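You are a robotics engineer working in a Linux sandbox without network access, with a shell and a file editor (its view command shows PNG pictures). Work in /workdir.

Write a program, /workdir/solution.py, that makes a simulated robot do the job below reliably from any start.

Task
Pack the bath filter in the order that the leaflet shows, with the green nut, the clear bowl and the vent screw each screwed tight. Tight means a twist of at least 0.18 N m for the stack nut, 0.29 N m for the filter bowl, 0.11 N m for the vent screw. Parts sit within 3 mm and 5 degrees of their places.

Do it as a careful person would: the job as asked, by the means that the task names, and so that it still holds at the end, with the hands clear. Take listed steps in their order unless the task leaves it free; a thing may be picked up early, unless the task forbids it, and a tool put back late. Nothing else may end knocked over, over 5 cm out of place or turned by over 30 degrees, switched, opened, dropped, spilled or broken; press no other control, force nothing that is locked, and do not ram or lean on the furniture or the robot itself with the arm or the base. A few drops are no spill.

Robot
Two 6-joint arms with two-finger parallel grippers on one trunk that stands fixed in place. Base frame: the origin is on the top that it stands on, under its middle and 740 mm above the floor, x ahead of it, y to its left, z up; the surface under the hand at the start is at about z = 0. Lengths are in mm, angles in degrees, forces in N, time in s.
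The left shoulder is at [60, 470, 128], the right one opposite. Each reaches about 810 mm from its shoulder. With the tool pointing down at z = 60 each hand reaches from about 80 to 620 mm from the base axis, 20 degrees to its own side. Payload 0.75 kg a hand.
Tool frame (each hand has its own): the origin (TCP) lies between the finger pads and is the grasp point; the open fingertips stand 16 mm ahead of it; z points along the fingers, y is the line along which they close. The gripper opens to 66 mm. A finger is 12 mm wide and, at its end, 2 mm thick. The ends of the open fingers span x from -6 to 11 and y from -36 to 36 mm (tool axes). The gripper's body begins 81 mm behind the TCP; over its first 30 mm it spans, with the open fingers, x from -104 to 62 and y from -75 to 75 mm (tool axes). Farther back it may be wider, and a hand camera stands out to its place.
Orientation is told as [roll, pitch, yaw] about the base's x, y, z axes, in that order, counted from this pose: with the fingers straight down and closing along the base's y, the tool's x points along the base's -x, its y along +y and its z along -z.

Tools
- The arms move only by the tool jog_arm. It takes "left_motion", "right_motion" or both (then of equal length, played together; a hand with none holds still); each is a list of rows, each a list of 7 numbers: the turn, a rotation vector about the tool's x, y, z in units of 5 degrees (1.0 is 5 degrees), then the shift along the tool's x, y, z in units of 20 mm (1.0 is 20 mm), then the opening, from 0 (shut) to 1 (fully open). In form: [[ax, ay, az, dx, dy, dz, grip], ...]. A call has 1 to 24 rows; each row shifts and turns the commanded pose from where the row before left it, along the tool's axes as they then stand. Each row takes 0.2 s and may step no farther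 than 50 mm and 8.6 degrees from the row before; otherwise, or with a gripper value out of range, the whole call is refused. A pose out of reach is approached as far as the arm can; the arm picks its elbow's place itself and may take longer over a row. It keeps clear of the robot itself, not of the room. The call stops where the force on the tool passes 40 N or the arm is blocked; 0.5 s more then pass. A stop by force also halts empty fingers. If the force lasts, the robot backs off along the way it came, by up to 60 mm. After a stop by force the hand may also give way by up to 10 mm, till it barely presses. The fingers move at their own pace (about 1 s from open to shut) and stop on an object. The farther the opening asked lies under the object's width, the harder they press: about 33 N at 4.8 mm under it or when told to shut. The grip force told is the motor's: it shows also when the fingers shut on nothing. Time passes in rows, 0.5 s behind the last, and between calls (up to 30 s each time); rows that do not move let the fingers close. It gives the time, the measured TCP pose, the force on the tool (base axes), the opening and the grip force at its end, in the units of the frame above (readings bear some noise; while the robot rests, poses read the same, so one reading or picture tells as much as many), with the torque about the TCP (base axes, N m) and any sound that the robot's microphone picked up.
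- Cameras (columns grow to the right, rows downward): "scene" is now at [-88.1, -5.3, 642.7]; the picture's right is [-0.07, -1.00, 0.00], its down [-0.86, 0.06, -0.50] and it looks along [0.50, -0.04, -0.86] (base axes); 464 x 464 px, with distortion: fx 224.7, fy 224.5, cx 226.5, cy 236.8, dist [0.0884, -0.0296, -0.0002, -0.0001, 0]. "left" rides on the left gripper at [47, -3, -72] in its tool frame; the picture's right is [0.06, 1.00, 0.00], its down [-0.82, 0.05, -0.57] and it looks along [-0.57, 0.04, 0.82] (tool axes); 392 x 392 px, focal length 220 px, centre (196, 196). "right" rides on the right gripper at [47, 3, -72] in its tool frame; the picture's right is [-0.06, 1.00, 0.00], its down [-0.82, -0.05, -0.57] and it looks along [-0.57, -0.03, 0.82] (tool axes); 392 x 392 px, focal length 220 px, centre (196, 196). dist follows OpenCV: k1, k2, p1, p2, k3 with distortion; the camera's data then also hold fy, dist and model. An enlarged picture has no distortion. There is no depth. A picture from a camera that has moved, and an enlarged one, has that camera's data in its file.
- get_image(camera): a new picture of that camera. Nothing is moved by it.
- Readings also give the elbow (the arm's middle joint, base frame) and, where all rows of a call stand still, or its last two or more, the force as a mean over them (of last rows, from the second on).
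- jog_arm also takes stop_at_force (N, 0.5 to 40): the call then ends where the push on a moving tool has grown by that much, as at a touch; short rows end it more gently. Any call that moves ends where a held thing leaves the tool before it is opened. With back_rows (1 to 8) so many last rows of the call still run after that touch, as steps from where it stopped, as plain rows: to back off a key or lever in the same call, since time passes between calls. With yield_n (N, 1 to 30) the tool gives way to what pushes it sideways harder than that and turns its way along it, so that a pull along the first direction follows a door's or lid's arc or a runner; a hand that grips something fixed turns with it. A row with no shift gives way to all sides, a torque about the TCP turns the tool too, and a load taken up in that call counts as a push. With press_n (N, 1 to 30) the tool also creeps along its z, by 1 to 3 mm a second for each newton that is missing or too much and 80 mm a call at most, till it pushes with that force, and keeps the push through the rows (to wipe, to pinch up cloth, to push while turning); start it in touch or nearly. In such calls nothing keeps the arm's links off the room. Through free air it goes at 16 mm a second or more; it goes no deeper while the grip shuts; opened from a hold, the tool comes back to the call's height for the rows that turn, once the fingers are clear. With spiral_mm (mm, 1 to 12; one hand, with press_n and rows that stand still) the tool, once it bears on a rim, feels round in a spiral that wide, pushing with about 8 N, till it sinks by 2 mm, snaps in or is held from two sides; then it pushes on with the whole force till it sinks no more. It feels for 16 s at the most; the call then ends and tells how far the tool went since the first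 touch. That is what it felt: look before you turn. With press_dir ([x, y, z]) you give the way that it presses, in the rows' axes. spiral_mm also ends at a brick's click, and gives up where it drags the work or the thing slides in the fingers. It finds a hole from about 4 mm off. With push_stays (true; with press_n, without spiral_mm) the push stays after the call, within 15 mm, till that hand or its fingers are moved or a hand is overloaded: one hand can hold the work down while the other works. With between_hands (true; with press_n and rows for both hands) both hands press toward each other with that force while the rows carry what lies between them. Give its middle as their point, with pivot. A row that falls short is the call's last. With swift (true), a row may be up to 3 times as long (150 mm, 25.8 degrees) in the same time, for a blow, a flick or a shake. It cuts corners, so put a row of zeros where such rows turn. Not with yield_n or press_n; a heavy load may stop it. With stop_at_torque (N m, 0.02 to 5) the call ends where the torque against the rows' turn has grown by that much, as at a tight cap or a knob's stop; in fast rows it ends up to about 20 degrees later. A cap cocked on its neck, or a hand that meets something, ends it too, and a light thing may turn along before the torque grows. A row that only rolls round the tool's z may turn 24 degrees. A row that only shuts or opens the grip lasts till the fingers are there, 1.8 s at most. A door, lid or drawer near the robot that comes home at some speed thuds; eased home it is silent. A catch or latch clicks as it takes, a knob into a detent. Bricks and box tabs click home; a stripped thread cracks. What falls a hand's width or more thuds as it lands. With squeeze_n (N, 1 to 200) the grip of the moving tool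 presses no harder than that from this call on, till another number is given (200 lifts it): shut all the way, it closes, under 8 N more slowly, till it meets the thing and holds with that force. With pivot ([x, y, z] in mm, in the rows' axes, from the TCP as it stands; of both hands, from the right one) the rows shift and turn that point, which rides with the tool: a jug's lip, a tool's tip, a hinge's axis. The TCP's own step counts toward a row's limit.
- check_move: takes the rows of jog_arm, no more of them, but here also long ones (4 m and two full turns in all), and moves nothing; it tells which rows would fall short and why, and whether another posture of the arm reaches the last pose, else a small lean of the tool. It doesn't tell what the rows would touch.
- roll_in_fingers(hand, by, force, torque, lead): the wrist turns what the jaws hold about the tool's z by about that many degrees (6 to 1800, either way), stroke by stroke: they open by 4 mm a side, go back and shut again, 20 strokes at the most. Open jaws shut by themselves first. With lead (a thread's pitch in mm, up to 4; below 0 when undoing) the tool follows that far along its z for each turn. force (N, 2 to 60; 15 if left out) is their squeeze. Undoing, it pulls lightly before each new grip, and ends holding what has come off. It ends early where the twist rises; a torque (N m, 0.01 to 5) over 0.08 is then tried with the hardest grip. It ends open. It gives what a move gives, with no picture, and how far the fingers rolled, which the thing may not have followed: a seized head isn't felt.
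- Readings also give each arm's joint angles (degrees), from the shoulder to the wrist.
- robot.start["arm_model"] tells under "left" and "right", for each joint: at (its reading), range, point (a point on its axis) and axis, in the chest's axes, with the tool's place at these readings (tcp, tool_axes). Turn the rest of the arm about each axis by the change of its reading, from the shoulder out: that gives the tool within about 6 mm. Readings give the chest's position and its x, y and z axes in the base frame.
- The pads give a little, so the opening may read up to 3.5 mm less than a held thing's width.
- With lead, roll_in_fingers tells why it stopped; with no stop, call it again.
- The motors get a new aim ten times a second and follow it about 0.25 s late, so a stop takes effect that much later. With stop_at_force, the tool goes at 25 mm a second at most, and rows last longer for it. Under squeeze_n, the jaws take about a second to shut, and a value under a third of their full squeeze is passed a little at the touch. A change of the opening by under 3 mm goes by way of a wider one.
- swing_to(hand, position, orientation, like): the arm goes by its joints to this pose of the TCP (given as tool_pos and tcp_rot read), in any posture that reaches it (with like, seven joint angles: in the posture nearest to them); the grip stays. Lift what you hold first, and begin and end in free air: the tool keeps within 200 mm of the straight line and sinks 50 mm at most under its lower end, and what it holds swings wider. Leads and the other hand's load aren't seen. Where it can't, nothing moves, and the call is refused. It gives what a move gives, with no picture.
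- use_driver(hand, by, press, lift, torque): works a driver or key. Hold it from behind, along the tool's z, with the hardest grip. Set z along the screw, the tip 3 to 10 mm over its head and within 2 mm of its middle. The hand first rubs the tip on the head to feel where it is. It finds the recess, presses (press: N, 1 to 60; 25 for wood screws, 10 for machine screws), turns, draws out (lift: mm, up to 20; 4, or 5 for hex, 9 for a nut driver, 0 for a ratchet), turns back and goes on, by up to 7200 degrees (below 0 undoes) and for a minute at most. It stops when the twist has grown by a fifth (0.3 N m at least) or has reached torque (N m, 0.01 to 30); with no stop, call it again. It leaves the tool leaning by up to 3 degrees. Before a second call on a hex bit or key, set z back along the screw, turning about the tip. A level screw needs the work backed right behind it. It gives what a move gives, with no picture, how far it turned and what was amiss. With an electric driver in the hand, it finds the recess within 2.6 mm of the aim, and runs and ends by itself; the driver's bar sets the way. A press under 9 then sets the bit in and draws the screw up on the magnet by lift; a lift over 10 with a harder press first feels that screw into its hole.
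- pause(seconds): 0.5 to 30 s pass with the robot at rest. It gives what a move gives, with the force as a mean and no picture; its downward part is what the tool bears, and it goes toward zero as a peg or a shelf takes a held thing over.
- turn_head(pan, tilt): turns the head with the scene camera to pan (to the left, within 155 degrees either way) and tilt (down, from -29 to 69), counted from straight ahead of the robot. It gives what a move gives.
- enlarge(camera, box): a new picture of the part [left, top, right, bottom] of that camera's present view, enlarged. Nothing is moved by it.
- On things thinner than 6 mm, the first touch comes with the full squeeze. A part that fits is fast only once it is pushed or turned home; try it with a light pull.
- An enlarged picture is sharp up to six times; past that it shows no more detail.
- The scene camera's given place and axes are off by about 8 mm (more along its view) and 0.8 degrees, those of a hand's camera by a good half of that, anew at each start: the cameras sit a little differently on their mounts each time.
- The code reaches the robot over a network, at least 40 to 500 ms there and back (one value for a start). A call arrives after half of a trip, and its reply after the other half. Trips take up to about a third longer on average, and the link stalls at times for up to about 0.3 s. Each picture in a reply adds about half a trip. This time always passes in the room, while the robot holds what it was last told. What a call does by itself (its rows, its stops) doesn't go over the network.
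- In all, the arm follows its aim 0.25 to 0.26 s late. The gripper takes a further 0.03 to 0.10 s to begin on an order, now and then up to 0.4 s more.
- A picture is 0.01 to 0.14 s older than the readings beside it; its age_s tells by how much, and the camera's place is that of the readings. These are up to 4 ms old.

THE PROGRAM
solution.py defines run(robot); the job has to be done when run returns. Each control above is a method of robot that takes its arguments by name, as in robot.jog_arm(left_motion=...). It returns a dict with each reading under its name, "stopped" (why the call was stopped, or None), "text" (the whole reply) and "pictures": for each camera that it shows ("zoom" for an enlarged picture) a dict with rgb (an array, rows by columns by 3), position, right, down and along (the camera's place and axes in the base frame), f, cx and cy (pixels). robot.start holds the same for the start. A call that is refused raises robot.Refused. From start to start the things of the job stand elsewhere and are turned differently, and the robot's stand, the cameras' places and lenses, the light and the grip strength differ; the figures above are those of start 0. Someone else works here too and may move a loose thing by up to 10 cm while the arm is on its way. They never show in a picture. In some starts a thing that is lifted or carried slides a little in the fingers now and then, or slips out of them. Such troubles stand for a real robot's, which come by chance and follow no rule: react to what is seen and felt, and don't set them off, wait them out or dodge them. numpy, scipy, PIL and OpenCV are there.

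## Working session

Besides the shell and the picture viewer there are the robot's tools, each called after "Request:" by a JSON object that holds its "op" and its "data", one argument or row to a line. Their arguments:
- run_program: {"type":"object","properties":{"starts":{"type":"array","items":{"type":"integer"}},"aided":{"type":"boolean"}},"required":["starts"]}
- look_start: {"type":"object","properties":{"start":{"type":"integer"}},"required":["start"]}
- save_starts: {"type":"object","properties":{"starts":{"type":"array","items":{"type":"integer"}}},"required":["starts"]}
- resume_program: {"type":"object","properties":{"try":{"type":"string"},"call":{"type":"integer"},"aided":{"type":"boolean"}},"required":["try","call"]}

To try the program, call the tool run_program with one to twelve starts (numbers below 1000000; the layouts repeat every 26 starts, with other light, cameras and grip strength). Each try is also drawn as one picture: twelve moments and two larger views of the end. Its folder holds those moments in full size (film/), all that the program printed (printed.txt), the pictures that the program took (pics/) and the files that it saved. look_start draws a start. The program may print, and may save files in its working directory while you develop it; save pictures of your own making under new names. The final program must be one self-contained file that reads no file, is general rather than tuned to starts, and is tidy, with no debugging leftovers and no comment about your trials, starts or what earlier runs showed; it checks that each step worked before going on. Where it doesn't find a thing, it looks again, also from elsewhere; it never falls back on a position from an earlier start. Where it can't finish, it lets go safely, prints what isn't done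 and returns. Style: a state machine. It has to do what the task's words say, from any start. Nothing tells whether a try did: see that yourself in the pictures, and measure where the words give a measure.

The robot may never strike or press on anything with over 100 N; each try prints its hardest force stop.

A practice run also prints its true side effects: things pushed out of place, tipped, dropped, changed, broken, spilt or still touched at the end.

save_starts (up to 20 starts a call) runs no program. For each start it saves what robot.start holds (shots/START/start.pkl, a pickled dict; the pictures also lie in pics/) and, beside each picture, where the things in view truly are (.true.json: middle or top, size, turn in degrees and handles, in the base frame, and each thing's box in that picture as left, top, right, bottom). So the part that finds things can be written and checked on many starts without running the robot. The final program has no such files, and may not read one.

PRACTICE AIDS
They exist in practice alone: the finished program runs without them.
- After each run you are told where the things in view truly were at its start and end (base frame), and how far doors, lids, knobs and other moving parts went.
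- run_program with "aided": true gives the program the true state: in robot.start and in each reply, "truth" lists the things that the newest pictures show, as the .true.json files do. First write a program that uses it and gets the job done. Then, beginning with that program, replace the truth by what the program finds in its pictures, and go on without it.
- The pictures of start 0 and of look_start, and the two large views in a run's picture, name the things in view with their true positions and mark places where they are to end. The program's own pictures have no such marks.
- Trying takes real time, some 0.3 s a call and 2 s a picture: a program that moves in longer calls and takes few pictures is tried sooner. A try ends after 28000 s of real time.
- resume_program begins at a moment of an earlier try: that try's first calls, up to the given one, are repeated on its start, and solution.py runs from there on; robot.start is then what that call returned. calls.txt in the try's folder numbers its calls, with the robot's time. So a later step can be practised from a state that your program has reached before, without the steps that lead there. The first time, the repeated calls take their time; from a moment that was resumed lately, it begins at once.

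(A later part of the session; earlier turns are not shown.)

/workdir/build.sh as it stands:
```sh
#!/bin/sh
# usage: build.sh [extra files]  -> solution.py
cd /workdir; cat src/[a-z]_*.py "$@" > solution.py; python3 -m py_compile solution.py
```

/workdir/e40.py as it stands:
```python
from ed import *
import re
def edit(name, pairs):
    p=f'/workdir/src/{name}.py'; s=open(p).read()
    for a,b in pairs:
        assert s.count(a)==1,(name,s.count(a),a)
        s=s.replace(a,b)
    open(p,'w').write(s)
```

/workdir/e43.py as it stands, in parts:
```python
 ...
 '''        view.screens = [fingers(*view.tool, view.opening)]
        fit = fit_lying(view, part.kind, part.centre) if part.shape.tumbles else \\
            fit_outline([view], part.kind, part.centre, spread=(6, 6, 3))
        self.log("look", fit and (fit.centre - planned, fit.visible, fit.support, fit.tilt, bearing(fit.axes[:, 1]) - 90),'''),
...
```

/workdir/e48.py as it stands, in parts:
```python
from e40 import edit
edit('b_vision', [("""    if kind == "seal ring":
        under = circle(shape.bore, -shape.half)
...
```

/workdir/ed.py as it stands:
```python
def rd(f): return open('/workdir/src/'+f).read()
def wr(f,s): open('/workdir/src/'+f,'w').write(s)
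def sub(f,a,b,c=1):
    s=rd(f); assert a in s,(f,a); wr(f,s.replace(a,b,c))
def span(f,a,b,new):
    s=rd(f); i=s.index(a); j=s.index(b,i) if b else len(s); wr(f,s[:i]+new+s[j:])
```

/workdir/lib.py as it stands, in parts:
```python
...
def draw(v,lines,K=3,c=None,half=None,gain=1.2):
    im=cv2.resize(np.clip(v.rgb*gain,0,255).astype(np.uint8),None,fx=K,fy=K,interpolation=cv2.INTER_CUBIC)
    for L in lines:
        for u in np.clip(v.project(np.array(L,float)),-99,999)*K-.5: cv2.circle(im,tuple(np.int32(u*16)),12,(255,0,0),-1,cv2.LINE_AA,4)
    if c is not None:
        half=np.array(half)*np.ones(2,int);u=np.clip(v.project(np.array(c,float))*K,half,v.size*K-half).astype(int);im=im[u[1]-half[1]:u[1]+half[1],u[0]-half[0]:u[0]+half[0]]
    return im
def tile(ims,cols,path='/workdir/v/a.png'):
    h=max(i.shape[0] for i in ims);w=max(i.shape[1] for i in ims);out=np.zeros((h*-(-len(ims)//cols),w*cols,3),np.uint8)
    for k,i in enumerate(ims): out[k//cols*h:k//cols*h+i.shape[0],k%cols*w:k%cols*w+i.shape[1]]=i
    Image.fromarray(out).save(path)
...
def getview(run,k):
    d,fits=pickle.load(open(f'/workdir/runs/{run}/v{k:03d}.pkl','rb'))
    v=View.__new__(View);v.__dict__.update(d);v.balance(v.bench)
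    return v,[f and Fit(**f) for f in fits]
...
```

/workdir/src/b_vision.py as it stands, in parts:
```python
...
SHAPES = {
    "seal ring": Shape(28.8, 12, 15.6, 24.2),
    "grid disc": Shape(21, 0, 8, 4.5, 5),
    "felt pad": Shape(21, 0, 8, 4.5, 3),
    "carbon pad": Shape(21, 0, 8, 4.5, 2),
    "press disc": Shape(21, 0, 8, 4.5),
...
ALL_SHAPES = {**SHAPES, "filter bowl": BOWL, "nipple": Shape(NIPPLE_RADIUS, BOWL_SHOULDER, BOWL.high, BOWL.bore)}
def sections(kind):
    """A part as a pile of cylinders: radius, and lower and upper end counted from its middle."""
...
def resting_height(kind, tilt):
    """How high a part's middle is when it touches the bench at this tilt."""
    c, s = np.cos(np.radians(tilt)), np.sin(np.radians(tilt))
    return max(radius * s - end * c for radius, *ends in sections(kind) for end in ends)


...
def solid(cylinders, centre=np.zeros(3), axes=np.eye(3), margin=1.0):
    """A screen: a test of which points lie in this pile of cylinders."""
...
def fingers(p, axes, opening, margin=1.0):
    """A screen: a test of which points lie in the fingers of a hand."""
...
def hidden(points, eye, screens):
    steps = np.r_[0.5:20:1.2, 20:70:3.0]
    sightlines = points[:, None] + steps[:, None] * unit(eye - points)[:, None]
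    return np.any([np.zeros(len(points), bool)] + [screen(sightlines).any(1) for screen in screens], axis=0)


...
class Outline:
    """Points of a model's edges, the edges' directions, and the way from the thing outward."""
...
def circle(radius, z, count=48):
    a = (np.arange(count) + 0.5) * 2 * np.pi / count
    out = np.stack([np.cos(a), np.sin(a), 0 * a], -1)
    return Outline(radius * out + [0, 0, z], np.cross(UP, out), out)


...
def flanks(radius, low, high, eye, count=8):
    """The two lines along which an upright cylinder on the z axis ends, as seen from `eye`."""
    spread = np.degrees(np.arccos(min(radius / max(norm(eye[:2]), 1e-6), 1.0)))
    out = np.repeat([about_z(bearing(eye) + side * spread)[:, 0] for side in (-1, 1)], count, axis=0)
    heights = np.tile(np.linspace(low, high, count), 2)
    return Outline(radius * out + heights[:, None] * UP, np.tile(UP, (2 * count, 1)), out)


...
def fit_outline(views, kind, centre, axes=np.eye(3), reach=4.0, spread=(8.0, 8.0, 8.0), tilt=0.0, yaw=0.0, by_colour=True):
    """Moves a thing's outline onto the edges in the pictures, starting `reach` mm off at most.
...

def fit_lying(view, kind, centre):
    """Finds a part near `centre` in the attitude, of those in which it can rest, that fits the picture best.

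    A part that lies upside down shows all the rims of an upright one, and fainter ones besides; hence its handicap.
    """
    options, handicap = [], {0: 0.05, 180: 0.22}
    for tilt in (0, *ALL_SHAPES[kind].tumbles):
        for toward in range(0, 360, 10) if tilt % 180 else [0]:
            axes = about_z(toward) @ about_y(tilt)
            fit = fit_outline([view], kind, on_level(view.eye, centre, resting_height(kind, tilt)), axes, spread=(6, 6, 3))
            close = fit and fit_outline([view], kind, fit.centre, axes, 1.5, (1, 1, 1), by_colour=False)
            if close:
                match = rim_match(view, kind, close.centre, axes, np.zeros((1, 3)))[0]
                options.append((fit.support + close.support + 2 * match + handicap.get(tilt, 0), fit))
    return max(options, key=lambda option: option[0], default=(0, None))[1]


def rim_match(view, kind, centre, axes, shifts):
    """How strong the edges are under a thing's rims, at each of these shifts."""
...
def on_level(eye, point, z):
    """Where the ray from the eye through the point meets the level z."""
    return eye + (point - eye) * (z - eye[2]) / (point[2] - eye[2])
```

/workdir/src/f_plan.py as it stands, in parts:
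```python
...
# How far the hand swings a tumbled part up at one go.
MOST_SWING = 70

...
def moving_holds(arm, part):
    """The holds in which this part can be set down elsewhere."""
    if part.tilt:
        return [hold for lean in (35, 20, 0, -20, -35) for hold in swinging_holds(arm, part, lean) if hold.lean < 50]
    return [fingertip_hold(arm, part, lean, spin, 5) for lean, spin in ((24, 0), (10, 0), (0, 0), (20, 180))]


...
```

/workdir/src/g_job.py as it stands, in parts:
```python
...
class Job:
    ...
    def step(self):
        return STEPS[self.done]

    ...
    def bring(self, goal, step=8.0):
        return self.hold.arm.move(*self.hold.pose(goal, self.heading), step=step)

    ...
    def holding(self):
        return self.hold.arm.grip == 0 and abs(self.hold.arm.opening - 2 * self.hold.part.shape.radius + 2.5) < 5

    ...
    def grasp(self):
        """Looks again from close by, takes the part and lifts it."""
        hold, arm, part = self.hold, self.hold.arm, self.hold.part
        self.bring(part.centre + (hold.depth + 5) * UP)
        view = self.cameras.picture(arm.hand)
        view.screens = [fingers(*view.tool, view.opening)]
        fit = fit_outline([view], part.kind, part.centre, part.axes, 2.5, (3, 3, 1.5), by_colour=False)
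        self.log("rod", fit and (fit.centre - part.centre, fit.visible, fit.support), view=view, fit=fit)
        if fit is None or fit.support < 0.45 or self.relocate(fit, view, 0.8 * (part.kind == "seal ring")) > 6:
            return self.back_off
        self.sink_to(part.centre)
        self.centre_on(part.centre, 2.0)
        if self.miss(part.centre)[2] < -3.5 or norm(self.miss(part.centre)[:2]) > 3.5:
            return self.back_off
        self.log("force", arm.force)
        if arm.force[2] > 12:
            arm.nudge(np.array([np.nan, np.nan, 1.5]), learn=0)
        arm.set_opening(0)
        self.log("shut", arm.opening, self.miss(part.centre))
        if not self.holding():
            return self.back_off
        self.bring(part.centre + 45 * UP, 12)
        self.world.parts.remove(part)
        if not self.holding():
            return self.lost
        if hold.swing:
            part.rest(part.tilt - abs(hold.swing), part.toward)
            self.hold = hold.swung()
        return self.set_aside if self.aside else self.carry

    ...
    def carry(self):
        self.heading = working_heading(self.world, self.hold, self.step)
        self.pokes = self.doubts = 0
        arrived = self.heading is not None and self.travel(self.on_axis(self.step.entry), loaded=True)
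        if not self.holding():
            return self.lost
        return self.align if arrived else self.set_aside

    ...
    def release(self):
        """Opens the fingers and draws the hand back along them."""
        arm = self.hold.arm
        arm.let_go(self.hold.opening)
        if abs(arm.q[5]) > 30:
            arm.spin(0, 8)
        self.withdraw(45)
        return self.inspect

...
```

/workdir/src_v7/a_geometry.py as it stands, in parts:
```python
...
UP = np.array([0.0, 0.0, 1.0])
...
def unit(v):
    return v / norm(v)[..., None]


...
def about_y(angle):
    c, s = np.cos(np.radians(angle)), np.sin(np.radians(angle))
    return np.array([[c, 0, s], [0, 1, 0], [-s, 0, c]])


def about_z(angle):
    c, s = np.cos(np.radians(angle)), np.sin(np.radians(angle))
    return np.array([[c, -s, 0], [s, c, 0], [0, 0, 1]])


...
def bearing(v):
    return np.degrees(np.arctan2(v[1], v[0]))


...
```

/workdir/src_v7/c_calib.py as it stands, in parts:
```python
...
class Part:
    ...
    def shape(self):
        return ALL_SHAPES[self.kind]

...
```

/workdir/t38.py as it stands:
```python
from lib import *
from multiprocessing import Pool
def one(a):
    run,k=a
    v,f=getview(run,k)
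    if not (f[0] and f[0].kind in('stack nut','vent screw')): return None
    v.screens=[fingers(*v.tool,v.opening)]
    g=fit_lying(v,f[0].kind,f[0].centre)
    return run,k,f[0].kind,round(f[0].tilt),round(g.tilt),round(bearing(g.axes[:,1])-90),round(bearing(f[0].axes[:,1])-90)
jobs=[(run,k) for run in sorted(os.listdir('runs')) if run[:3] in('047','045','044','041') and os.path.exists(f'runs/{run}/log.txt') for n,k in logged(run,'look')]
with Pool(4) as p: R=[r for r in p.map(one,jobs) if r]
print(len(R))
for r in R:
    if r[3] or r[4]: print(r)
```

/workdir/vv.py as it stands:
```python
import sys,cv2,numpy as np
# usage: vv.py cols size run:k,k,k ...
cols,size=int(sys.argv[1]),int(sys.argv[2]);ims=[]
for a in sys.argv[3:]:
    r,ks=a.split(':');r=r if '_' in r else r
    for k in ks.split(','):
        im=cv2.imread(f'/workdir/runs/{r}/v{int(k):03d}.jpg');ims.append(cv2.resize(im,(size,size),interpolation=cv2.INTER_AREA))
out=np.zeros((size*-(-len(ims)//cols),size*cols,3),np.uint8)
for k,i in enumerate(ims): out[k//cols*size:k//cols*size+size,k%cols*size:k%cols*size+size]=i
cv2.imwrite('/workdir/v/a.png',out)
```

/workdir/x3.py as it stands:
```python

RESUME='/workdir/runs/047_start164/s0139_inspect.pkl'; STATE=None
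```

Request:
{"op": "resume_program", "data": {
  "try": "047_start164",
  "call": 139
}}

```text
start 164: the program ran to its end; ended at 1812 s after 714 calls; force stops 1, the hardest at 40 N; side effects: none; picture: runs/049_start164/film.png
truly, at the start (base frame, mm): seal ring middle [475.0, 150.0, 14.0], turned -90.0 degrees; grid disc middle [160.0, 76.0, 4.0], turned 139.0 degrees; felt pad middle [456.0, -210.0, 4.0], turned 57.0 degrees; grid disc middle [275.0, 75.0, 4.0], turned -5.0 degrees; carbon pad middle [190.0, -277.0, 4.0], turned 83.0 degrees; grid disc middle [479.0, 20.0, 4.0], turned -12.0 degrees; felt pad middle [384.0, -104.0, 4.0], turned 6.0 degrees; grid disc middle [359.0, 126.0, 4.0], turned -6.0 degrees; carbon pad middle [480.0, -110.0, 4.0], turned 40.0 degrees; grid disc middle [350.0, -180.0, 4.0], turned 134.0 degrees; felt pad middle [154.0, -126.0, 4.0], turned -26.0 degrees; press disc middle [489.0, -331.0, 4.0], turned 125.0 degrees; stack nut middle [361.0, 208.0, 7.0], turned -73.0 degrees; filter bowl middle [291.0, -35.0, 65.0], turned 172.0 degrees; vent screw middle [311.0, -107.0, 11.0], turned -27.0 degrees; trial strip middle [299.0, 342.0, 14.0], turned -93.0 degrees
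truly, at the end (base frame, mm): seal ring middle [364.0, -1.0, 32.0], turned -101.0 degrees; grid disc middle [365.0, 0.0, 80.0], turned 128.0 degrees; felt pad middle [365.0, 0.0, 120.0], turned 80.0 degrees; grid disc middle [365.0, -1.0, 48.0], turned -20.0 degrees; carbon pad middle [365.0, -1.0, 104.0], turned 53.0 degrees; grid disc middle [365.0, 1.0, 96.0], turned -82.0 degrees; felt pad middle [365.0, -1.0, 88.0], turned -30.0 degrees; grid disc middle [365.0, 0.0, 64.0], turned -43.0 degrees; carbon pad middle [365.0, 0.0, 72.0], turned -1.0 degrees; grid disc middle [365.0, 0.0, 112.0], turned 147.0 degrees; felt pad middle [365.0, 0.0, 56.0], turned -31.0 degrees; press disc middle [365.0, 0.0, 128.0], turned 168.0 degrees; stack nut middle [365.0, 0.0, 138.0], turned 109.0 degrees; filter bowl middle [365.0, 0.0, 99.0], turned 159.0 degrees; vent screw middle [365.0, 0.0, 168.0], turned -96.0 degrees; rectifier middle [285.0, -635.0, 59.0], turned -90.0 degrees
The filter is packed, and its nut, bowl and vent screw are tight.
ended at step 15 peak MB 124 cpu 23
```

```bash
cd /workdir && cut -c1-170 runs/049_start164/log.txt | head -50; grep STOP runs/049_start164/log.txt | cut -c1-200; echo "
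RESUME='/workdir/runs/047_start157/s0552_choose.pkl'; STATE=None" > x3.py && ./build.sh devrun.py x3.py
```

```text
 139  307.0 == inspect 0
 143    0.0 rod [v1]
 143    0.0 rod [v2]
 143    0.0 placed ([ 0.15 -3.55  8.5 ], 17.79, 0.91, 0.53)
 143    0.0 == retake 0
 145  312.6   sink [ 0.19 -0.58  4.11]
 146  314.4 == align 0
 147 STOP jog_arm stopped in row 4 (left hand): the force on the tool passed its limit at 40 N (the readings are from after the stop); the commanded pose is now the measu
 151    0.0   error left [-0.83 -0.06 -0.4 ]
 151    0.0   error right [ 0.12 -0.08  0.71]
 151    0.0 rod [v3]
 151    0.0 rod [v4]
 151    0.0 held 55.00 ([-1.86 -0.45  5.13], 18.44, 0.85, 0.60)
 151    0.0 == insert 0
 153  321.8   sink [ 1.53 -1.49  2.74]
 153  321.8   centre [ 1.53 -1.49  2.74]
 154  322.9   centre [ 0.62 -0.25 -0.62]
 155  323.9   centre [ 0.64 -0.76 -0.56]
 156  325.0   centre [-0.48  0.59 -0.34]
 157  326.1   centre [-0.08  0.18 -0.22]
 158  327.9 entered [ 1.05 -0.39  3.1 ]
 158  327.9 == lower 0
 159  329.0   sink [-0.12 -1.56 -2.45]
 160  330.0   sink [-0.16 -1.57 -2.41]
 161  331.1 == release 0
 164 STOP jog_arm stopped in row 10 (left hand): the arm was blocked (hand on something outside); the commanded pose is now the measured one
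 166  339.5 == inspect 0
 170    0.0 rod [v5]
 170    0.0 rod [v6]
 170    0.0 placed ([-0.56 -0.06 -0.03], 0.78, 0.65, 0.42)
 171  343.4 == choose 1
 175    0.0 choose grid disc left [272.28  76.39   4.  ] 8.00 -61.66 24.00 False
 175    0.0 == approach 1
 178    0.0 look ([ 1.15  0.58 -2.01], 1.00, 0.98, 0.00, 0.00) () [v7]
 178    0.0 == grasp 1
 180    0.0 rod ([ 1.09 -0.74 -1.32], 1.00, 0.81) [v8]
 181  364.3   sink [0.31 0.47 0.27]
 181  364.3   centre [0.31 0.47 0.27]
 181  364.3 force [ 0.4  1.4 12.5]
 183  367.3 shut 37.60 [-1.02  3.47 -2.66]
 184  369.0 == carry 1
 185  373.6 == align 1
 190    0.0   error left [ 0.31  0.03 -1.49]
 190    0.0   error right [ 0.49 -0.32 -0.08]
 190    0.0 rod [v9]
 190    0.0 rod [v10]
 190    0.0 held 37.60 ([ 0.43  0.26 -3.45], 1.63, 0.80, 0.71)
 190    0.0 == insert 1
 192  383.4   sink [-0.52  0.56  2.15]
 192  383.4   centre [-0.52  0.56  2.15]
 147 STOP jog_arm stopped in row 4 (left hand): the force on the tool passed its limit at 40 N (the readings are from after the stop); the commanded pose is now the measured one
 164 STOP jog_arm stopped in row 10 (left hand): the arm was blocked (hand on something outside); the commanded pose is now the measured one
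 638 STOP jog_arm stopped in row 18 (left hand): the torque grew by the amount asked; the commanded pose is now the measured one
 697 STOP jog_arm stopped in row 14 (right hand): the torque grew by the amount asked; the commanded pose is now the measured one
 733 STOP jog_arm stopped in row 23 (right hand): the torque grew by the amount asked; the commanded pose is now the measured one
 736 STOP jog_arm stopped in row 24 (right hand): the torque grew by the amount asked; the commanded pose is now the measured one
 840 STOP jog_arm stopped in row 8 (right hand): the torque grew by the amount asked; the commanded pose is now the measured one
```

Request:
{"op": "resume_program", "data": {
  "try": "047_start157",
  "call": 552
}}

```text
start 157: the program ran to its end; ended at 854 s after 51 calls; force stops 0; side effects: none; picture: runs/050_start157/film.png
truly, at the start (base frame, mm): seal ring middle [425.0, 0.0, 14.0], turned -90.0 degrees; grid disc middle [494.0, 132.0, 4.0], turned 112.0 degrees; felt pad middle [132.0, -92.0, 4.0], turned 54.0 degrees; grid disc middle [285.0, 20.0, 4.0], turned 83.0 degrees; carbon pad middle [267.0, -48.0, 4.0], turned 95.0 degrees; grid disc middle [364.0, 89.0, 4.0], turned 127.0 degrees; felt pad middle [44.0, -340.0, 4.0], turned 151.0 degrees; grid disc middle [197.0, 88.0, 4.0], turned -84.0 degrees; carbon pad middle [426.0, -99.0, 4.0], turned 149.0 degrees; grid disc middle [389.0, -270.0, 4.0], turned 36.0 degrees; felt pad middle [211.0, -401.0, 4.0], turned 52.0 degrees; press disc middle [277.0, -294.0, 4.0], turned 27.0 degrees; stack nut middle [229.0, -127.0, 7.0], turned -9.0 degrees; filter bowl middle [310.0, -415.0, 65.0], turned 109.0 degrees; vent screw middle [391.0, -346.0, 11.0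], turned 66.0 degrees; trial rack middle [305.0, 430.0, 70.0], turned -90.0 degrees
truly, at the end (base frame, mm): seal ring middle [315.0, -150.0, 32.0], turned -112.0 degrees; felt pad middle [315.0, -150.0, 56.0], turned 30.0 degrees; grid disc middle [316.0, -150.0, 48.0], turned 74.0 degrees; grid disc middle [315.0, -150.0, 64.0], turned 57.0 degrees; press disc middle [315.0, -151.0, 127.0], turned 49.0 degrees; stack nut middle [201.0, -284.0, 7.0], turned -29.0 degrees; filter bowl middle [310.0, -415.0, 65.0], turned 109.0 degrees; vent screw middle [391.0, -346.0, 11.0], turned 66.0 degrees; trial rack middle [305.0, 430.0, 70.0], turned -90.0 degrees; rack hanger middle [185.0, 430.0, 66.0], turned -88.0 degrees; rack leaflet middle [579.0, 430.0, 133.0], turned -90.0 degrees; thumb nut middle [185.0, 280.0, 7.0], turned -90.0 degrees; rectifier middle [235.0, -785.0, 59.0], turned -90.0 degrees; trial strip middle [283.0, 195.0, 14.0], turned -89.0 degrees; trial strip middle [317.0, 197.0, 14.0], turned -95.0 degrees; trial strip middle [249.0, 192.0, 14.0], turned -93.0 degrees
Not done: stack nut, filter bowl, vent screw
ended at step 12 peak MB 119 cpu 11
```

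```bash
cd /workdir && cut -c1-190 runs/050_start157/log.txt | head -90; grep -E "^(14[4-9]|16[0-6]) " runs/049_start164/replies.txt | cut -c1-330
```

```text
 552  757.0 == choose 12
 552  757.0 choose stack nut right [ 454.44 -171.26    9.  ] 2.36 147.14 0.00 False
 552  757.0 == approach 12
 555    0.0 look ([ 2.14  0.59 -7.2 ], 1.00, 0.92, 180.00, 0.00) () [v1]
 555    0.0 == choose 12
 555    0.0 choose stack nut right [ 457.49 -171.36    5.  ] 2.42 -33.08 35.00 True
 555    0.0 == approach 12
 559    0.0 look ([-0.28  0.32 -2.74], 1.00, 0.96, 180.00, 0.00) () [v2]
 559    0.0 == grasp 12
 561    0.0 rod ([ 2.22 -1.52 -2.56], 1.00, 0.77) [v3]
 562  779.3   sink [0.02 1.02 0.09]
 562  779.3   centre [0.02 1.02 0.09]
 562  779.3 force [0.  1.  3.6]
 563  780.3 shut 24.90 [0.88 0.98 1.3 ]
 564  781.7 == set_aside 12
 564  781.7 aside [ 200.   -275.     14.58] 84.32
 568  791.5   sink [ 1.19  2.46 -3.63]
 569  792.3   sink [12.34  0.12 -0.47]
 572  795.8 == choose 12
 575    0.0 choose stack nut right [ 198.9  -287.29   14.58] 8.00 0.00 35.00 True
 575    0.0 == approach 12
 578    0.0 look ([ 0.41  2.96 -9.06], 1.00, 1.00, 0.00, 0.00) () [v4]
 578    0.0 == choose 12
 578    0.0 choose stack nut right [ 199.32 -284.35    9.  ] 8.00 53.11 0.00 False
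 578    0.0 == approach 12
 581    0.0 look ([ 0.18  0.5  -4.47], 1.00, 1.00, 180.00, 0.00) () [v5]
 581    0.0 == choose 12
 581    0.0 choose stack nut right [ 199.39 -283.99    5.  ] 7.50 83.15 35.00 True
 581    0.0 == approach 12
 584    0.0 look ([-0.02  0.71  2.69], 1.00, 1.00, 0.00, 0.00) () [v6]
 584    0.0 == choose 12
 584    0.0 choose stack nut right [ 199.33 -283.25    9.  ] 8.00 53.27 0.00 False
 584    0.0 == approach 12
 587    0.0 look ([ 0.28 -0.7  -4.92], 1.00, 1.00, 180.00, 0.00) () [v7]
 587    0.0 == choose 12
 587    0.0 choose stack nut right [ 199.37 -284.24    5.  ] 7.50 83.12 35.00 True
 587    0.0 == approach 12
 590    0.0 look ([0.13 0.92 1.85], 1.00, 0.94, 0.00, 0.00) () [v8]
 590    0.0 == choose 12
 590    0.0 choose stack nut right [ 199.46 -283.26    9.  ] 8.00 53.25 0.00 False
 590    0.0 == approach 12
 593    0.0 look ([ 0.06 -0.54 -4.46], 1.00, 1.00, 180.00, 0.00) () [v9]
 593    0.0 == choose 12
 593    0.0 choose stack nut right [ 199.4  -283.94    5.  ] 7.50 83.16 35.00 True
 593    0.0 == approach 12
 596    0.0 look ([0.39 0.59 2.71], 1.00, 0.98, 0.00, 0.00) () [v10]
 596    0.0 == choose 12
 596    0.0 choose stack nut right [ 199.76 -283.32    9.  ] 8.00 53.18 0.00 False
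 596    0.0 == approach 12
 599    0.0 look ([-0.11 -0.71 -4.56], 1.00, 1.00, 180.00, 0.00) () [v11]
 599    0.0 == choose 12
 599    0.0 choose stack nut right [ 199.5 -284.2    5. ] 7.50 83.10 35.00 True
 599    0.0 == approach 12
 602    0.0 look ([0.06 0.79 1.72], 1.00, 0.98, 0.00, 0.00) () [v12]
 602    0.0 == choose 12
 602    0.0 == give_up 12
144 jog_arm {'left_motion': 5} left_tool_pos=[363.8, -3.6, 58.0] left_tcp_rot=[2.8, -27.9, -91.7] left_force=[-7.3, 10.2, 1.2] left_moment=[0.28, 0.13, -0.17] left_width=66.0 left_grip_force=0.0 left_joint angles=[52.0, 31.3, 0.0, 82.1, 21.7, 44.9, -51.6]
145 jog_arm {'left_motion': 2} left_tool_pos=[363.4, -2.1, 45.3] left_tcp_rot=[3.0, -28.0, -91.8] left_force=[0.9, -0.9, 8.0] left_moment=[0.31, 0.08, -0.06] left_width=65.8 left_grip_force=0.2 left_joint angles=[52.0, 32.0, 0.0, 83.5, 22.4, 42.7, -52.7]
146 jog_arm {'left_motion': 1} left_tool_pos=[364.7, -1.7, 45.0] left_tcp_rot=[3.3, -28.2, -92.3] left_force=[2.9, -2.5, 10.3] left_mean force=[1.66, -1.04, 9.24] left_moment=[0.4, -0.11, -0.02] left_width=55.0 left_grip_force=33.5 left_joint angles=[51.8, 32.1, 0.0, 83.6, 22.9, 42.5, -53.8]
147 jog_arm {'left_motion': 4} left_tool_pos=[362.1, -2.2, 55.3] left_tcp_rot=[2.0, -27.7, -91.1] left_force=[4.1, -4.4, 0.9] left_moment=[0.21, 0.08, -0.11] left_width=55.0 left_grip_force=32.8 left_joint angles=[51.9, 31.4, 0.0, 82.3, 22.1, 45.0, -51.5]
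148 get_image {'camera': 'left'} 
149 enlarge {'camera': 'left', 'box': [91, 27, 305, 241]} 
160 jog_arm {'left_motion': 1} left_tool_pos=[363.4, 3.2, 42.4] left_tcp_rot=[4.6, -45.9, -93.5] left_force=[8.9, -9.9, 1.5] left_moment=[-0.04, 0.13, -0.34] left_width=55.0 left_grip_force=32.9 left_joint angles=[47.5, 29.2, 0.0, 97.7, 64.0, 30.7, -94.9]
161 jog_arm {'left_motion': 1} left_tool_pos=[363.3, 3.4, 42.4] left_tcp_rot=[4.6, -45.9, -93.5] left_force=[7.5, -9.1, 1.6] left_moment=[-0.06, 0.15, -0.27] left_width=55.0 left_grip_force=32.3 left_joint angles=[47.5, 29.1, 0.0, 97.7, 64.1, 30.7, -94.9]
162 jog_arm {'left_motion': 1} left_tool_pos=[363.3, 3.4, 42.5] left_tcp_rot=[4.6, -45.9, -93.6] left_force=[-1.3, 1.8, 1.4] left_moment=[0.07, -0.13, 0.03] left_width=55.0 left_grip_force=32.9 left_joint angles=[47.5, 29.1, 0.0, 97.7, 64.1, 30.7, -95.0]
163 jog_arm {'left_motion': 1} left_tool_pos=[363.5, 3.5, 42.5] left_tcp_rot=[4.7, -45.9, -93.6] left_force=[-3.5, 1.6, 2.4] left_mean force=[-1.9, 1.4, 2.08] left_moment=[0.07, -0.13, 0.02] left_width=66.0 left_grip_force=0.1 left_joint angles=[47.5, 29.1, 0.0, 97.7, 64.1, 30.7, -95.0]
164 jog_arm {'left_motion': 12} left_tool_pos=[371.6, 0.5, 58.9] left_tcp_rot=[-34.4, -34.6, -34.4] left_force=[-2.8, 1.8, 0.8] left_moment=[0.1, -0.31, 0.17] left_width=66.0 left_grip_force=0.1 left_joint angles=[47.3, 27.9, 0.0, 96.7, 62.9, 30.0, -47.6]
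165 swing_to {'hand': 'left', 'position': [373.23866721726506, -1.8201998284637568, 68.66909082526689], 'orientation': [-34.62871461064015, -35.80263899770921, -34.2619202738648], 'like': [47.3, 27.9, 0.0, 96.7, 62.9, 30.0, -47.6]} left_tool_pos=[371.7, 0.5, 58.9] left_tcp_rot=[-34.3, -34.7, -34.5] left_force=[-0.6, 0.4, 0.1] le
166 jog_arm {'left_motion': 7} left_tool_pos=[370.2, 23.8, 94.0] left_tcp_rot=[4.5, -46.3, -93.2] left_force=[6.2, -7.5, -5.6] left_moment=[-0.04, -0.13, 0.33] left_width=66.0 left_grip_force=0.1 left_joint angles=[44.9, 22.2, 0.0, 98.2, 56.4, 35.7, -87.0]
```

```bash
cd /workdir && cat > t41.py <<'EOF'
from lib import *
ims=[]
for k in (1,2,4,5,6,7):
    v,f=getview('050_start157',k);ims.append(draw(v,[],6,f[0].centre,200,1.4))
    v.screens=[fingers(*v.tool,v.opening)];kind='stack nut'
    for tilt in (0,180):
        axes=about_y(tilt)
        fit = fit_outline([v], kind, on_level(v.eye, f[0].centre, resting_height(kind, tilt)), axes, spread=(6, 6, 3))
        close=fit_outline([v], kind, fit.centre, axes, 1.5, (1, 1, 1), by_colour=False)
        print(k,tilt,'%.2f %.2f %.3f'%(fit.support,close.support,rim_match(v,kind,close.centre,axes,np.zeros((1,3)))[0]),fit.centre[2]-resting_height(kind,tilt))
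tile(ims,3)
EOF
python3 t41.py
```

```text
1 0 0.90 0.78 0.696 -7.1199796099856245
1 180 0.92 0.79 0.660 -3.1981970540529154
2 0 0.96 0.78 0.674 -6.703918321176156
2 180 0.96 0.77 0.691 -2.735959391233223
4 0 1.00 1.00 0.707 -3.481809876937497
4 180 1.00 0.70 0.536 0.4215753842820167
5 0 1.00 0.77 0.695 -4.369538226773769
5 180 1.00 0.84 0.657 -0.4821445784028091
6 0 1.00 1.00 0.707 -1.3249342685612202
6 180 1.00 0.85 0.563 2.4913079420160074
7 0 1.00 0.77 0.691 -4.843845364054854
7 180 1.00 0.80 0.656 -0.9142874145034261
```

View /workdir/v/a.png

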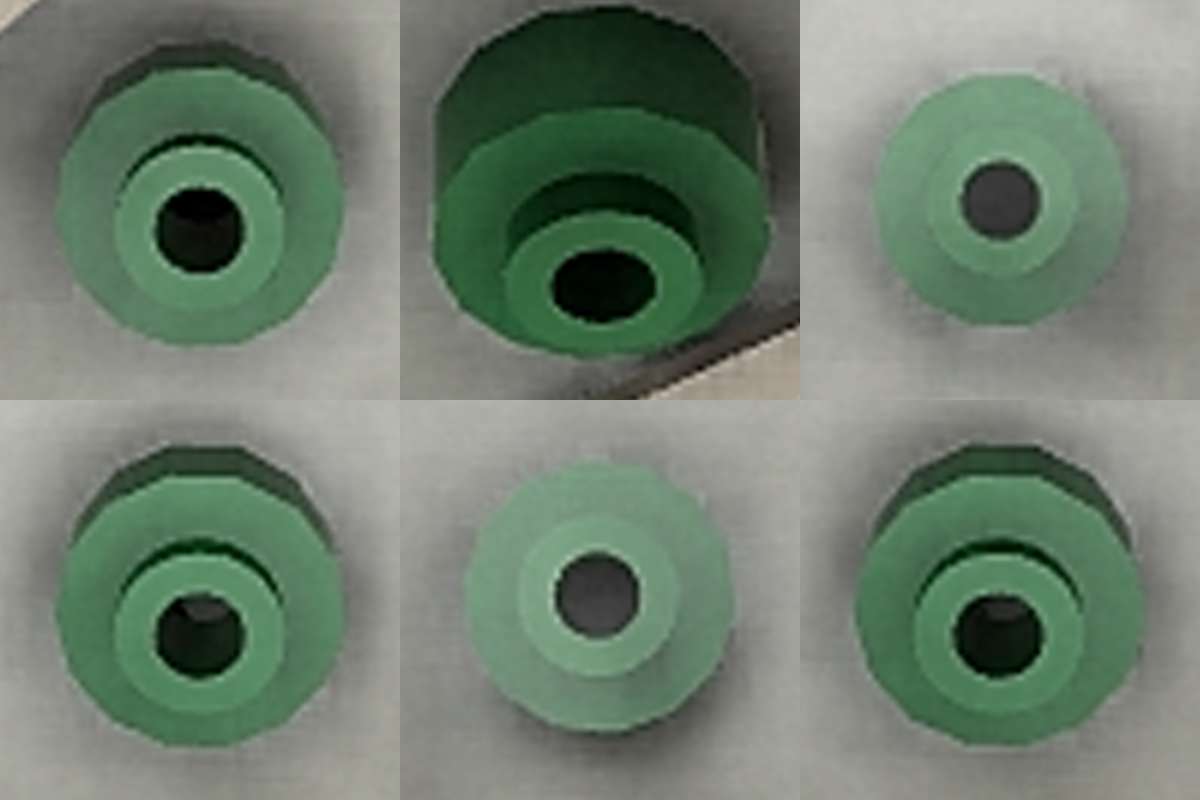

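```bash
cd /workdir && python3 - <<'EOF'
from e40 import edit
edit('b_vision', [('def fit_lying(view, kind, centre):\n    """Finds a part near `centre` in the attitude, of those in which it can rest, that fits the picture best.',
'def fit_lying(view, kind, centre, tilts):\n    """Finds a part near `centre` in the attitude, of those with these tilts, that fits the picture best.'),
("    for tilt in (0, *ALL_SHAPES[kind].tumbles):\n","    for tilt in tilts:\n")])
edit('f_plan', [("MOST_SWING = 70","MOST_SWING = 84"),("(35, 20, 0, -20, -35)","(46, 20, 0, -20, -40)")])
edit('g_job', [("""        fit = fit_lying(view, part.kind, part.centre) if part.shape.tumbles else \\
""","""        tilts = (180,) if part.tilt == 180 else (0, *part.shape.tumbles)
        fit = fit_lying(view, part.kind, part.centre, tilts) if part.shape.tumbles else \\
"""),
("        if abs(arm.q[5]) > 30:\n","        if self.step.pitch and abs(arm.q[5]) > 30:\n"),
("""        self.pokes = self.doubts = 0
        return self.align if self.holding() else self.release
""","""        if not self.holding():
            return self.release
        self.bring(part.centre + 20 * UP, 4)
        self.pokes = self.doubts = 0
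        return self.align
""")])
EOF
./build.sh devrun.py x3.py
```

```text
(no output)
```

Request:
{"op": "resume_program", "data": {
  "try": "047_start157",
  "call": 552
}}

```text
start 157: the program ran to its end; ended at 1182 s after 221 calls; force stops 0; side effects: none; picture: runs/051_start157/film.png
truly, at the start (base frame, mm): seal ring middle [425.0, 0.0, 14.0], turned -90.0 degrees; grid disc middle [494.0, 132.0, 4.0], turned 112.0 degrees; felt pad middle [132.0, -92.0, 4.0], turned 54.0 degrees; grid disc middle [285.0, 20.0, 4.0], turned 83.0 degrees; carbon pad middle [267.0, -48.0, 4.0], turned 95.0 degrees; grid disc middle [364.0, 89.0, 4.0], turned 127.0 degrees; felt pad middle [44.0, -340.0, 4.0], turned 151.0 degrees; grid disc middle [197.0, 88.0, 4.0], turned -84.0 degrees; carbon pad middle [426.0, -99.0, 4.0], turned 149.0 degrees; grid disc middle [389.0, -270.0, 4.0], turned 36.0 degrees; felt pad middle [211.0, -401.0, 4.0], turned 52.0 degrees; press disc middle [277.0, -294.0, 4.0], turned 27.0 degrees; stack nut middle [229.0, -127.0, 7.0], turned -9.0 degrees; filter bowl middle [310.0, -415.0, 65.0], turned 109.0 degrees; vent screw middle [391.0, -346.0, 11.0], turned 66.0 degrees; trial rack middle [305.0, 430.0, 70.0], turned -90.0 degrees
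truly, at the end (base frame, mm): seal ring middle [315.0, -150.0, 32.0], turned -112.0 degrees; grid disc middle [315.0, -150.0, 111.0], turned 12.0 degrees; felt pad middle [315.0, -150.0, 56.0], turned 30.0 degrees; grid disc middle [316.0, -150.0, 48.0], turned 74.0 degrees; carbon pad middle [315.0, -150.0, 72.0], turned 80.0 degrees; grid disc middle [316.0, -150.0, 95.0], turned 119.0 degrees; felt pad middle [315.0, -151.0, 119.0], turned -61.0 degrees; grid disc middle [315.0, -149.0, 80.0], turned -106.0 degrees; carbon pad middle [315.0, -150.0, 103.0], turned 164.0 degrees; grid disc middle [315.0, -150.0, 64.0], turned 57.0 degrees; felt pad middle [316.0, -150.0, 87.0], turned -170.0 degrees; press disc middle [315.0, -151.0, 127.0], turned 49.0 degrees; stack nut middle [198.0, -277.0, 13.0], turned 95.0 degrees; filter bowl middle [310.0, -415.0, 65.0], turned 109.0 degrees; vent screw middle [391.0, -346.0, 11.0], turned 66.0 degrees; trial rack middle [305.0, 430.0, 70.0], turned -90.0 degrees
Not done: stack nut, filter bowl, vent screw
ended at step 12 peak MB 253 cpu 22
```

```bash
cd /workdir && cut -c1-190 runs/051_start157/log.txt | head -60; python3 vv.py 3 600 051_start157:4,5,6
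```

```text
 552  757.0 == choose 12
 552  757.0 choose stack nut right [ 454.44 -171.26    9.  ] 2.36 147.14 0.00 False
 552  757.0 == approach 12
 555    0.0 look ([ 2.29  0.43 -6.94], 1.00, 0.92, 180.00, 0.00) () [v1]
 555    0.0 == choose 12
 555    0.0 choose stack nut right [ 457.61 -171.49    5.  ] 0.49 136.90 38.00 True
 555    0.0 == approach 12
 558    0.0 look ([-0.86  1.   -0.68], 1.00, 1.00, 180.00, 0.00) () [v2]
 558    0.0 == grasp 12
 560    0.0 rod ([ 0.11 -0.06 -0.03], 1.00, 0.90) [v3]
 561  771.7   sink [ 0.8   0.69 -0.26]
 561  771.7   centre [ 0.8   0.69 -0.26]
 561  771.7 force [0.6 2.9 4. ]
 562  772.9 shut 25.10 [-0.92  0.28  1.86]
 563  774.3 == set_aside 12
 563  774.3 aside [ 200.   -275.     14.15] 4.32
 567  787.4   sink [ 0.47 -0.87 -0.32]
 570  790.6 == choose 12
 570  790.6 choose stack nut right [ 199.46 -274.17   14.15] 8.00 0.00 38.00 True
 570  790.6 == approach 12
 574    0.0 look ([ 0.18 -8.09  1.04], 1.00, 0.38, 90.00, 10.00) () [v4]
 574    0.0 == search 12
 621  887.9 search ((vent, [ 389. -347.]), (filt, [ 308. -415.])) [v5]
 621  887.9 == choose 12
 621  887.9 == search 12
 667  975.1 search ((vent, [ 389. -347.]), (filt, [ 308. -416.])) [v6]
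 667  975.1 == choose 12
 667  975.1 == search 12
 713 1062.3 search ((vent, [ 389. -347.]), (stac, [ 198. -275.]), (filt, [ 308. -417.])) [v7]
 713 1062.3 == choose 12
 713 1062.3 choose stack nut right [ 197.53 -275.08    9.  ] 8.00 54.79 0.00 False
 713 1062.3 == approach 12
 716    0.0 look ([ 1.99 -1.11  1.32], 1.00, 0.54, 90.00, 0.00) () [v8]
 716    0.0 == choose 12
 716    0.0 choose stack nut right [ 198.57 -277.36   13.7 ] 8.00 0.00 38.00 True
 716    0.0 == approach 12
 719    0.0 look ([-0.06 -0.89 -1.22], 1.00, 0.15, 90.00, 10.00) () [v9]
 719    0.0 == search 12
 766 1164.2 search ((vent, [ 389. -347.]), (stac, [ 198. -275.]), (filt, [ 307. -415.])) [v10]
 766 1164.2 == choose 12
 766 1164.2 choose stack nut right [ 197.65 -275.27    9.  ] 8.00 54.74 0.00 False
 766 1164.2 == approach 12
 769    0.0 look ([ 2.09 -0.6   1.12], 1.00, 0.58, 90.00, 0.00) () [v11]
 769    0.0 == choose 12
 769    0.0 choose stack nut right [ 198.75 -277.03   13.7 ] 8.00 0.00 38.00 True
 769    0.0 == approach 12
 772    0.0 look ([ 1.04 -5.69  3.24], 1.00, 0.38, 90.00, 10.00) () [v12]
 772    0.0 == search 12
 772    0.0 == give_up 12
```

View /workdir/v/a.png

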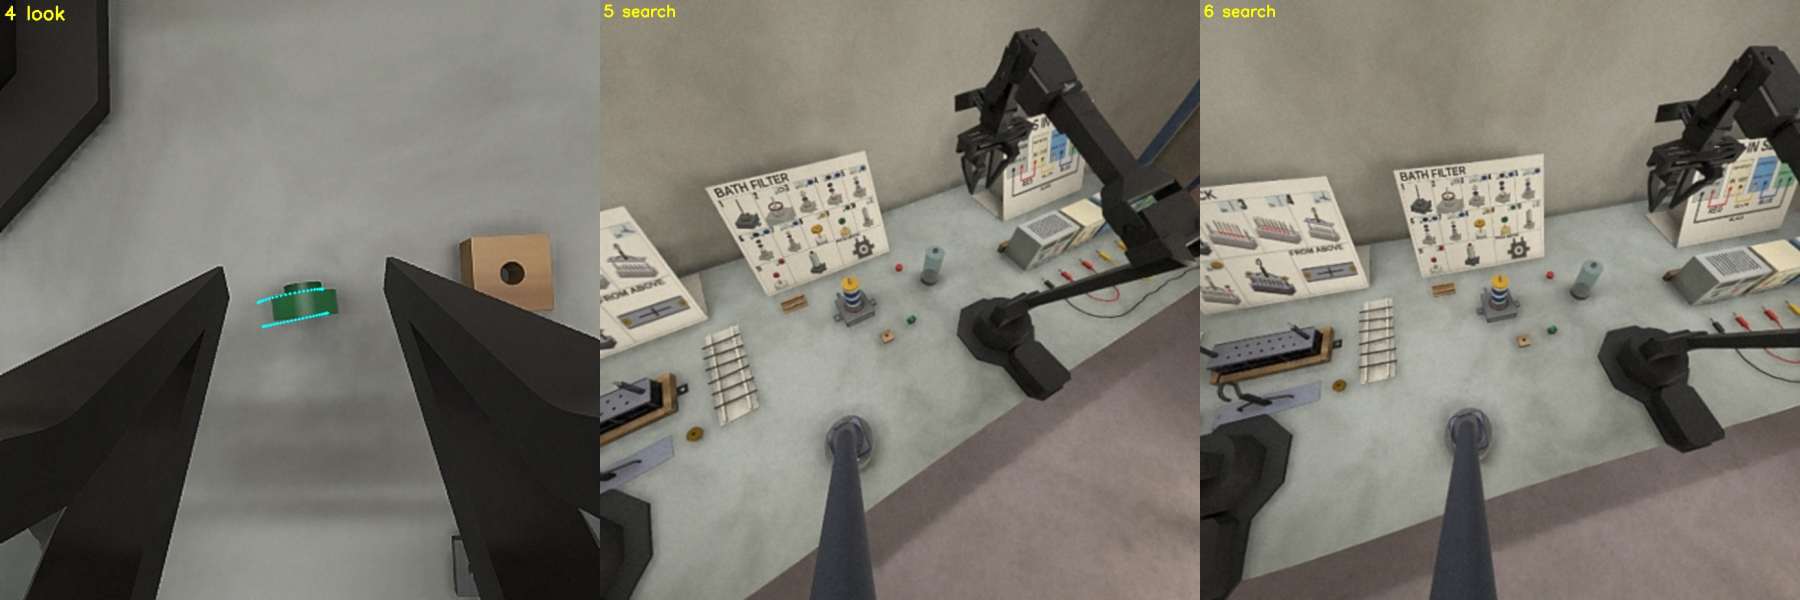

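```bash
cd /workdir && python3 - <<'EOF'
from e40 import edit
edit('b_vision', [('''def rims(kind, eye):
''','''def contour(kind, eye):
    """The edges at which a part that lies on its side ends against the bench, in its own frame."""
    pile = sections(kind)
    edges = circle(0, 0)[:0]
    for radius, low, high in pile:
        edges += circle(radius, low, int(3 * radius)) + circle(radius, high, int(3 * radius)) + flanks(radius, low + 1, high - 1, eye, 5)
    ray = unit(edges.points - eye)
    across = unit(np.cross(edges.along, ray) + 1e-9)
    one, other = (hidden(edges.points + 15 * ray + side * across, eye, [solid(pile, margin=0)]) for side in (0.8, -0.8))
    return Outline(edges.points, edges.along, np.where(one[:, None], -across, across))[one != other]


def rims(kind, eye):
'''),
("""    x = np.zeros(len(free))

    def pose(x):""","""    x = np.zeros(len(free))
    model = rims if not by_colour else part_outline if abs(axes[2, 2]) > 0.9 else contour

    def pose(x):"""),
("(part_outline if by_colour else rims)(kind,","model(kind,")])
EOF
cat > t42.py <<'EOF'
from lib import *
ims=[]
for run,k in [('051_start157',4),('051_start157',8),('051_start157',9),('051_start157',12),('045_start121',80),('045_start121',81),('047_start173',80),('047_start173',81)]:
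    v,f=getview(run,k);v.screens=[fingers(*v.tool,v.opening)];kind=f[0].kind
    t=time.time();g=fit_lying(v,kind,f[0].centre,(0,*SHAPES[kind].tumbles))
    print(run,k,g.centre,round(g.tilt),bearing(g.axes[:,1])-90,g.support,'was',f[0].centre,f[0].support,time.time()-t)
    o=contour(kind,(v.eye-g.centre)@g.axes)
    ims.append(draw(v,[g.centre+o.points@g.axes.T],6,g.centre,200,1.4))
tile(ims,4)
EOF
python3 t42.py
```

```text
051_start157 4 [ 198.8  -277.74   11.89] 90 0.0 0.4777777777777778 was [ 199.65 -282.25   15.19] 0.375 0.8186531066894531
051_start157 8 [ 199.27 -276.52   11.21] 90 0.0 0.5942028985507246 was [ 199.51 -276.19   10.32] 0.5416666666666666 0.7444682121276855
051_start157 9 [ 199.   -276.91   11.98] 90 10.0 0.4945054945054945 was [ 198.5  -278.25   12.48] 0.14583333333333334 0.6276109218597412
051_start157 12 [ 198.92 -277.74   11.48] 90 0.0 0.5056179775280899 was [ 199.79 -282.73   16.94] 0.375 0.6373958587646484
045_start121 80 [381.99  97.21   7.59] 38 -250.0 0.7758620689655172 was [381.83  96.79   8.01] 0.8214285714285714 2.024909734725952
045_start121 81 [380.54  96.93   9.  ] 38 -260.0 0.9473684210526315 was [380.52  96.97   8.83] 1.0 2.146347999572754
047_start173 80 [380.12  99.17   6.54] 38 80.0 0.8135593220338984 was [379.31  98.22   7.84] 0.7857142857142857 2.1107850074768066
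047_start173 81 [378.2   97.23   7.59] 38 80.0 0.9636363636363636 was [378.2   97.36   7.22] 1.0 2.244262218475342
```

View /workdir/v/a.png

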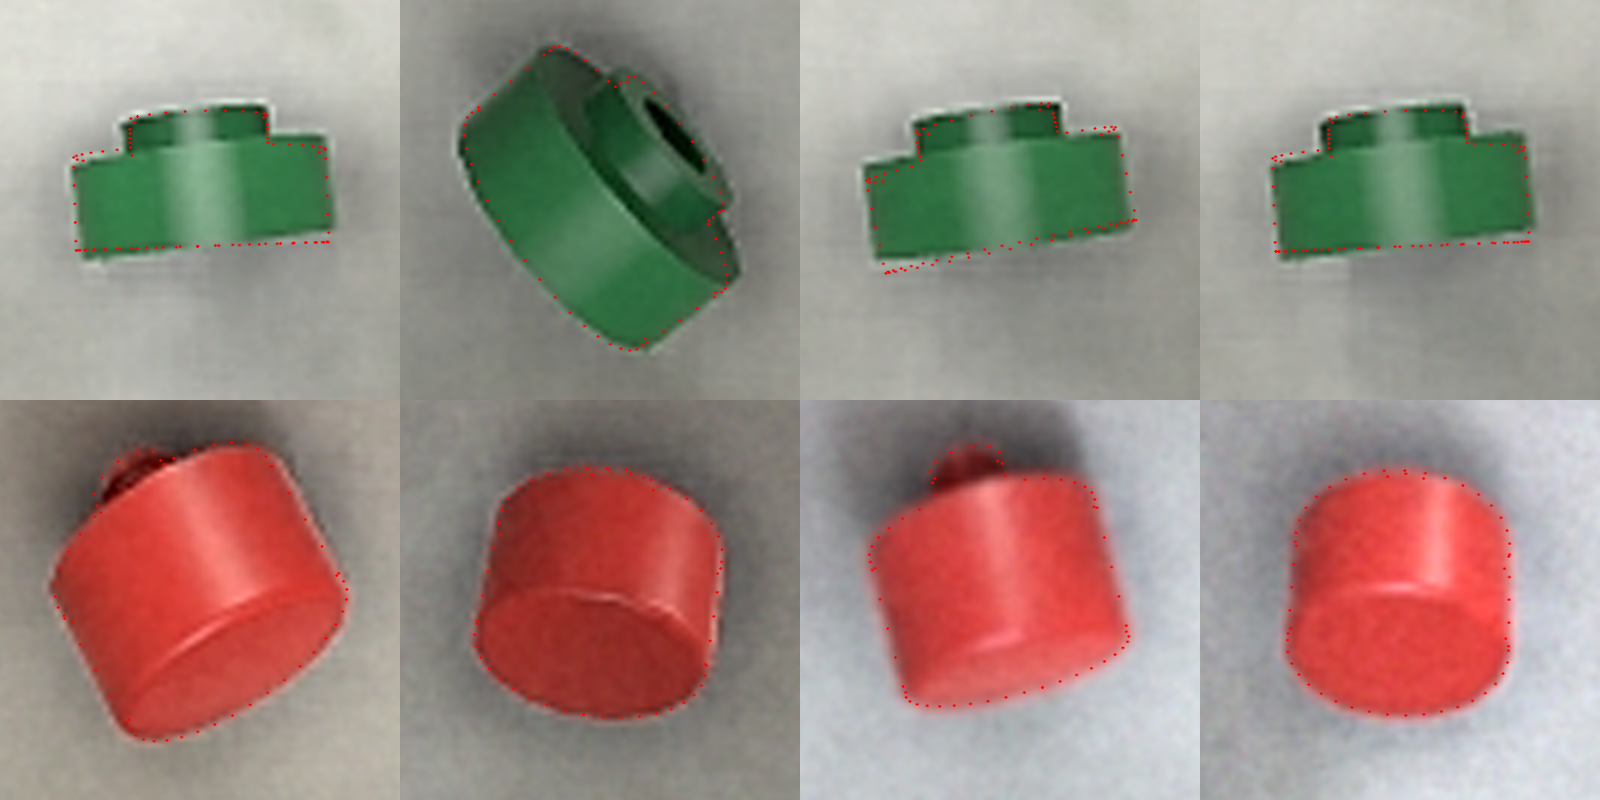

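```bash
cd /workdir && python3 - <<'EOF'
from e40 import edit
edit('b_vision', [("""        for toward in range(0, 360, 10) if tilt % 180 else [0]:
            axes = about_z(toward) @ about_y(tilt)
            fit = fit_outline([view], kind, on_level(view.eye, centre, resting_height(kind, tilt)), axes, spread=(6, 6, 3))
            close = fit and fit_outline([view], kind, fit.centre, axes, 1.5, (1, 1, 1), by_colour=False)
            if close:
                match = rim_match(view, kind, close.centre, axes, np.zeros((1, 3)))[0]
""","""        start, yaw = on_level(view.eye, centre, resting_height(kind, tilt)), 6.0 if tilt % 180 else 0.0
        for toward in range(0, 360, 15) if yaw else [0]:
            fit = fit_outline([view], kind, start, about_z(toward) @ about_y(tilt), spread=(6, 6, 3), yaw=yaw)
            close = fit and fit_outline([view], kind, fit.centre, fit.axes, 1.5, (1, 1, 1), by_colour=False)
            if close:
                match = rim_match(view, kind, close.centre, fit.axes, np.zeros((1, 3)))[0]
""")])
EOF
python3 t42.py; sed -i 's/g=fit_lying(v,f\[0\].kind,f\[0\].centre)/g=fit_lying(v,f[0].kind,f[0].centre,(0,*SHAPES[f[0].kind].tumbles))/; s/Pool(4)/Pool(2)/' t38.py; python3 t38.py;  ./build.sh devrun.py x3.py
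```

```text
051_start157 4 [ 198.56 -277.46    9.52] 90 4.803652885374234 0.9222222222222223 was [ 199.65 -282.25   15.19] 0.375 0.619513988494873
051_start157 8 [ 198.82 -276.64   11.84] 90 4.615591597040094 0.8695652173913043 was [ 199.51 -276.19   10.32] 0.5416666666666666 0.6213686466217041
051_start157 9 [ 198.89 -277.33   11.61] 90 6.157843269492005 0.8901098901098901 was [ 198.5  -278.25   12.48] 0.14583333333333334 0.5602762699127197
051_start157 12 [ 198.62 -277.45    9.26] 90 4.782786271822928 0.9222222222222223 was [ 199.79 -282.73   16.94] 0.375 0.5850224494934082
045_start121 80 [381.76  96.81   8.18] 38 -251.76516550984616 0.8620689655172413 was [381.83  96.79   8.01] 0.8214285714285714 0.9770371913909912
045_start121 81 [380.54  96.83   9.34] 38 -261.3355541935932 0.9655172413793104 was [380.52  96.97   8.83] 1.0 1.1166934967041016
047_start173 80 [380.1   99.16   6.53] 38 80.74783242338665 0.8135593220338984 was [379.31  98.22   7.84] 0.7857142857142857 1.076465129852295
047_start173 81 [378.18  97.06   8.13] 38 74.42844941551797 0.9636363636363636 was [378.2   97.36   7.22] 1.0 1.0627849102020264
121
('041_start17', 80, 'vent screw', 0, 38, -255, 0)
('041_start17', 83, 'vent screw', 0, 38, -254, 0)
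('041_start17', 85, 'vent screw', 0, 38, -258, 0)
('041_start17', 87, 'vent screw', 0, 38, -257, 0)
('041_start17', 89, 'vent screw', 0, 38, -253, 0)
('045_start121', 80, 'vent screw', 38, 38, -252, -250)
('045_start121', 81, 'vent screw', 38, 38, -261, -260)
('047_start157', 78, 'stack nut', 0, 180, 0, 0)
('047_start173', 80, 'vent screw', 38, 38, 81, 80)
('047_start173', 81, 'vent screw', 38, 38, 74, 80)
```

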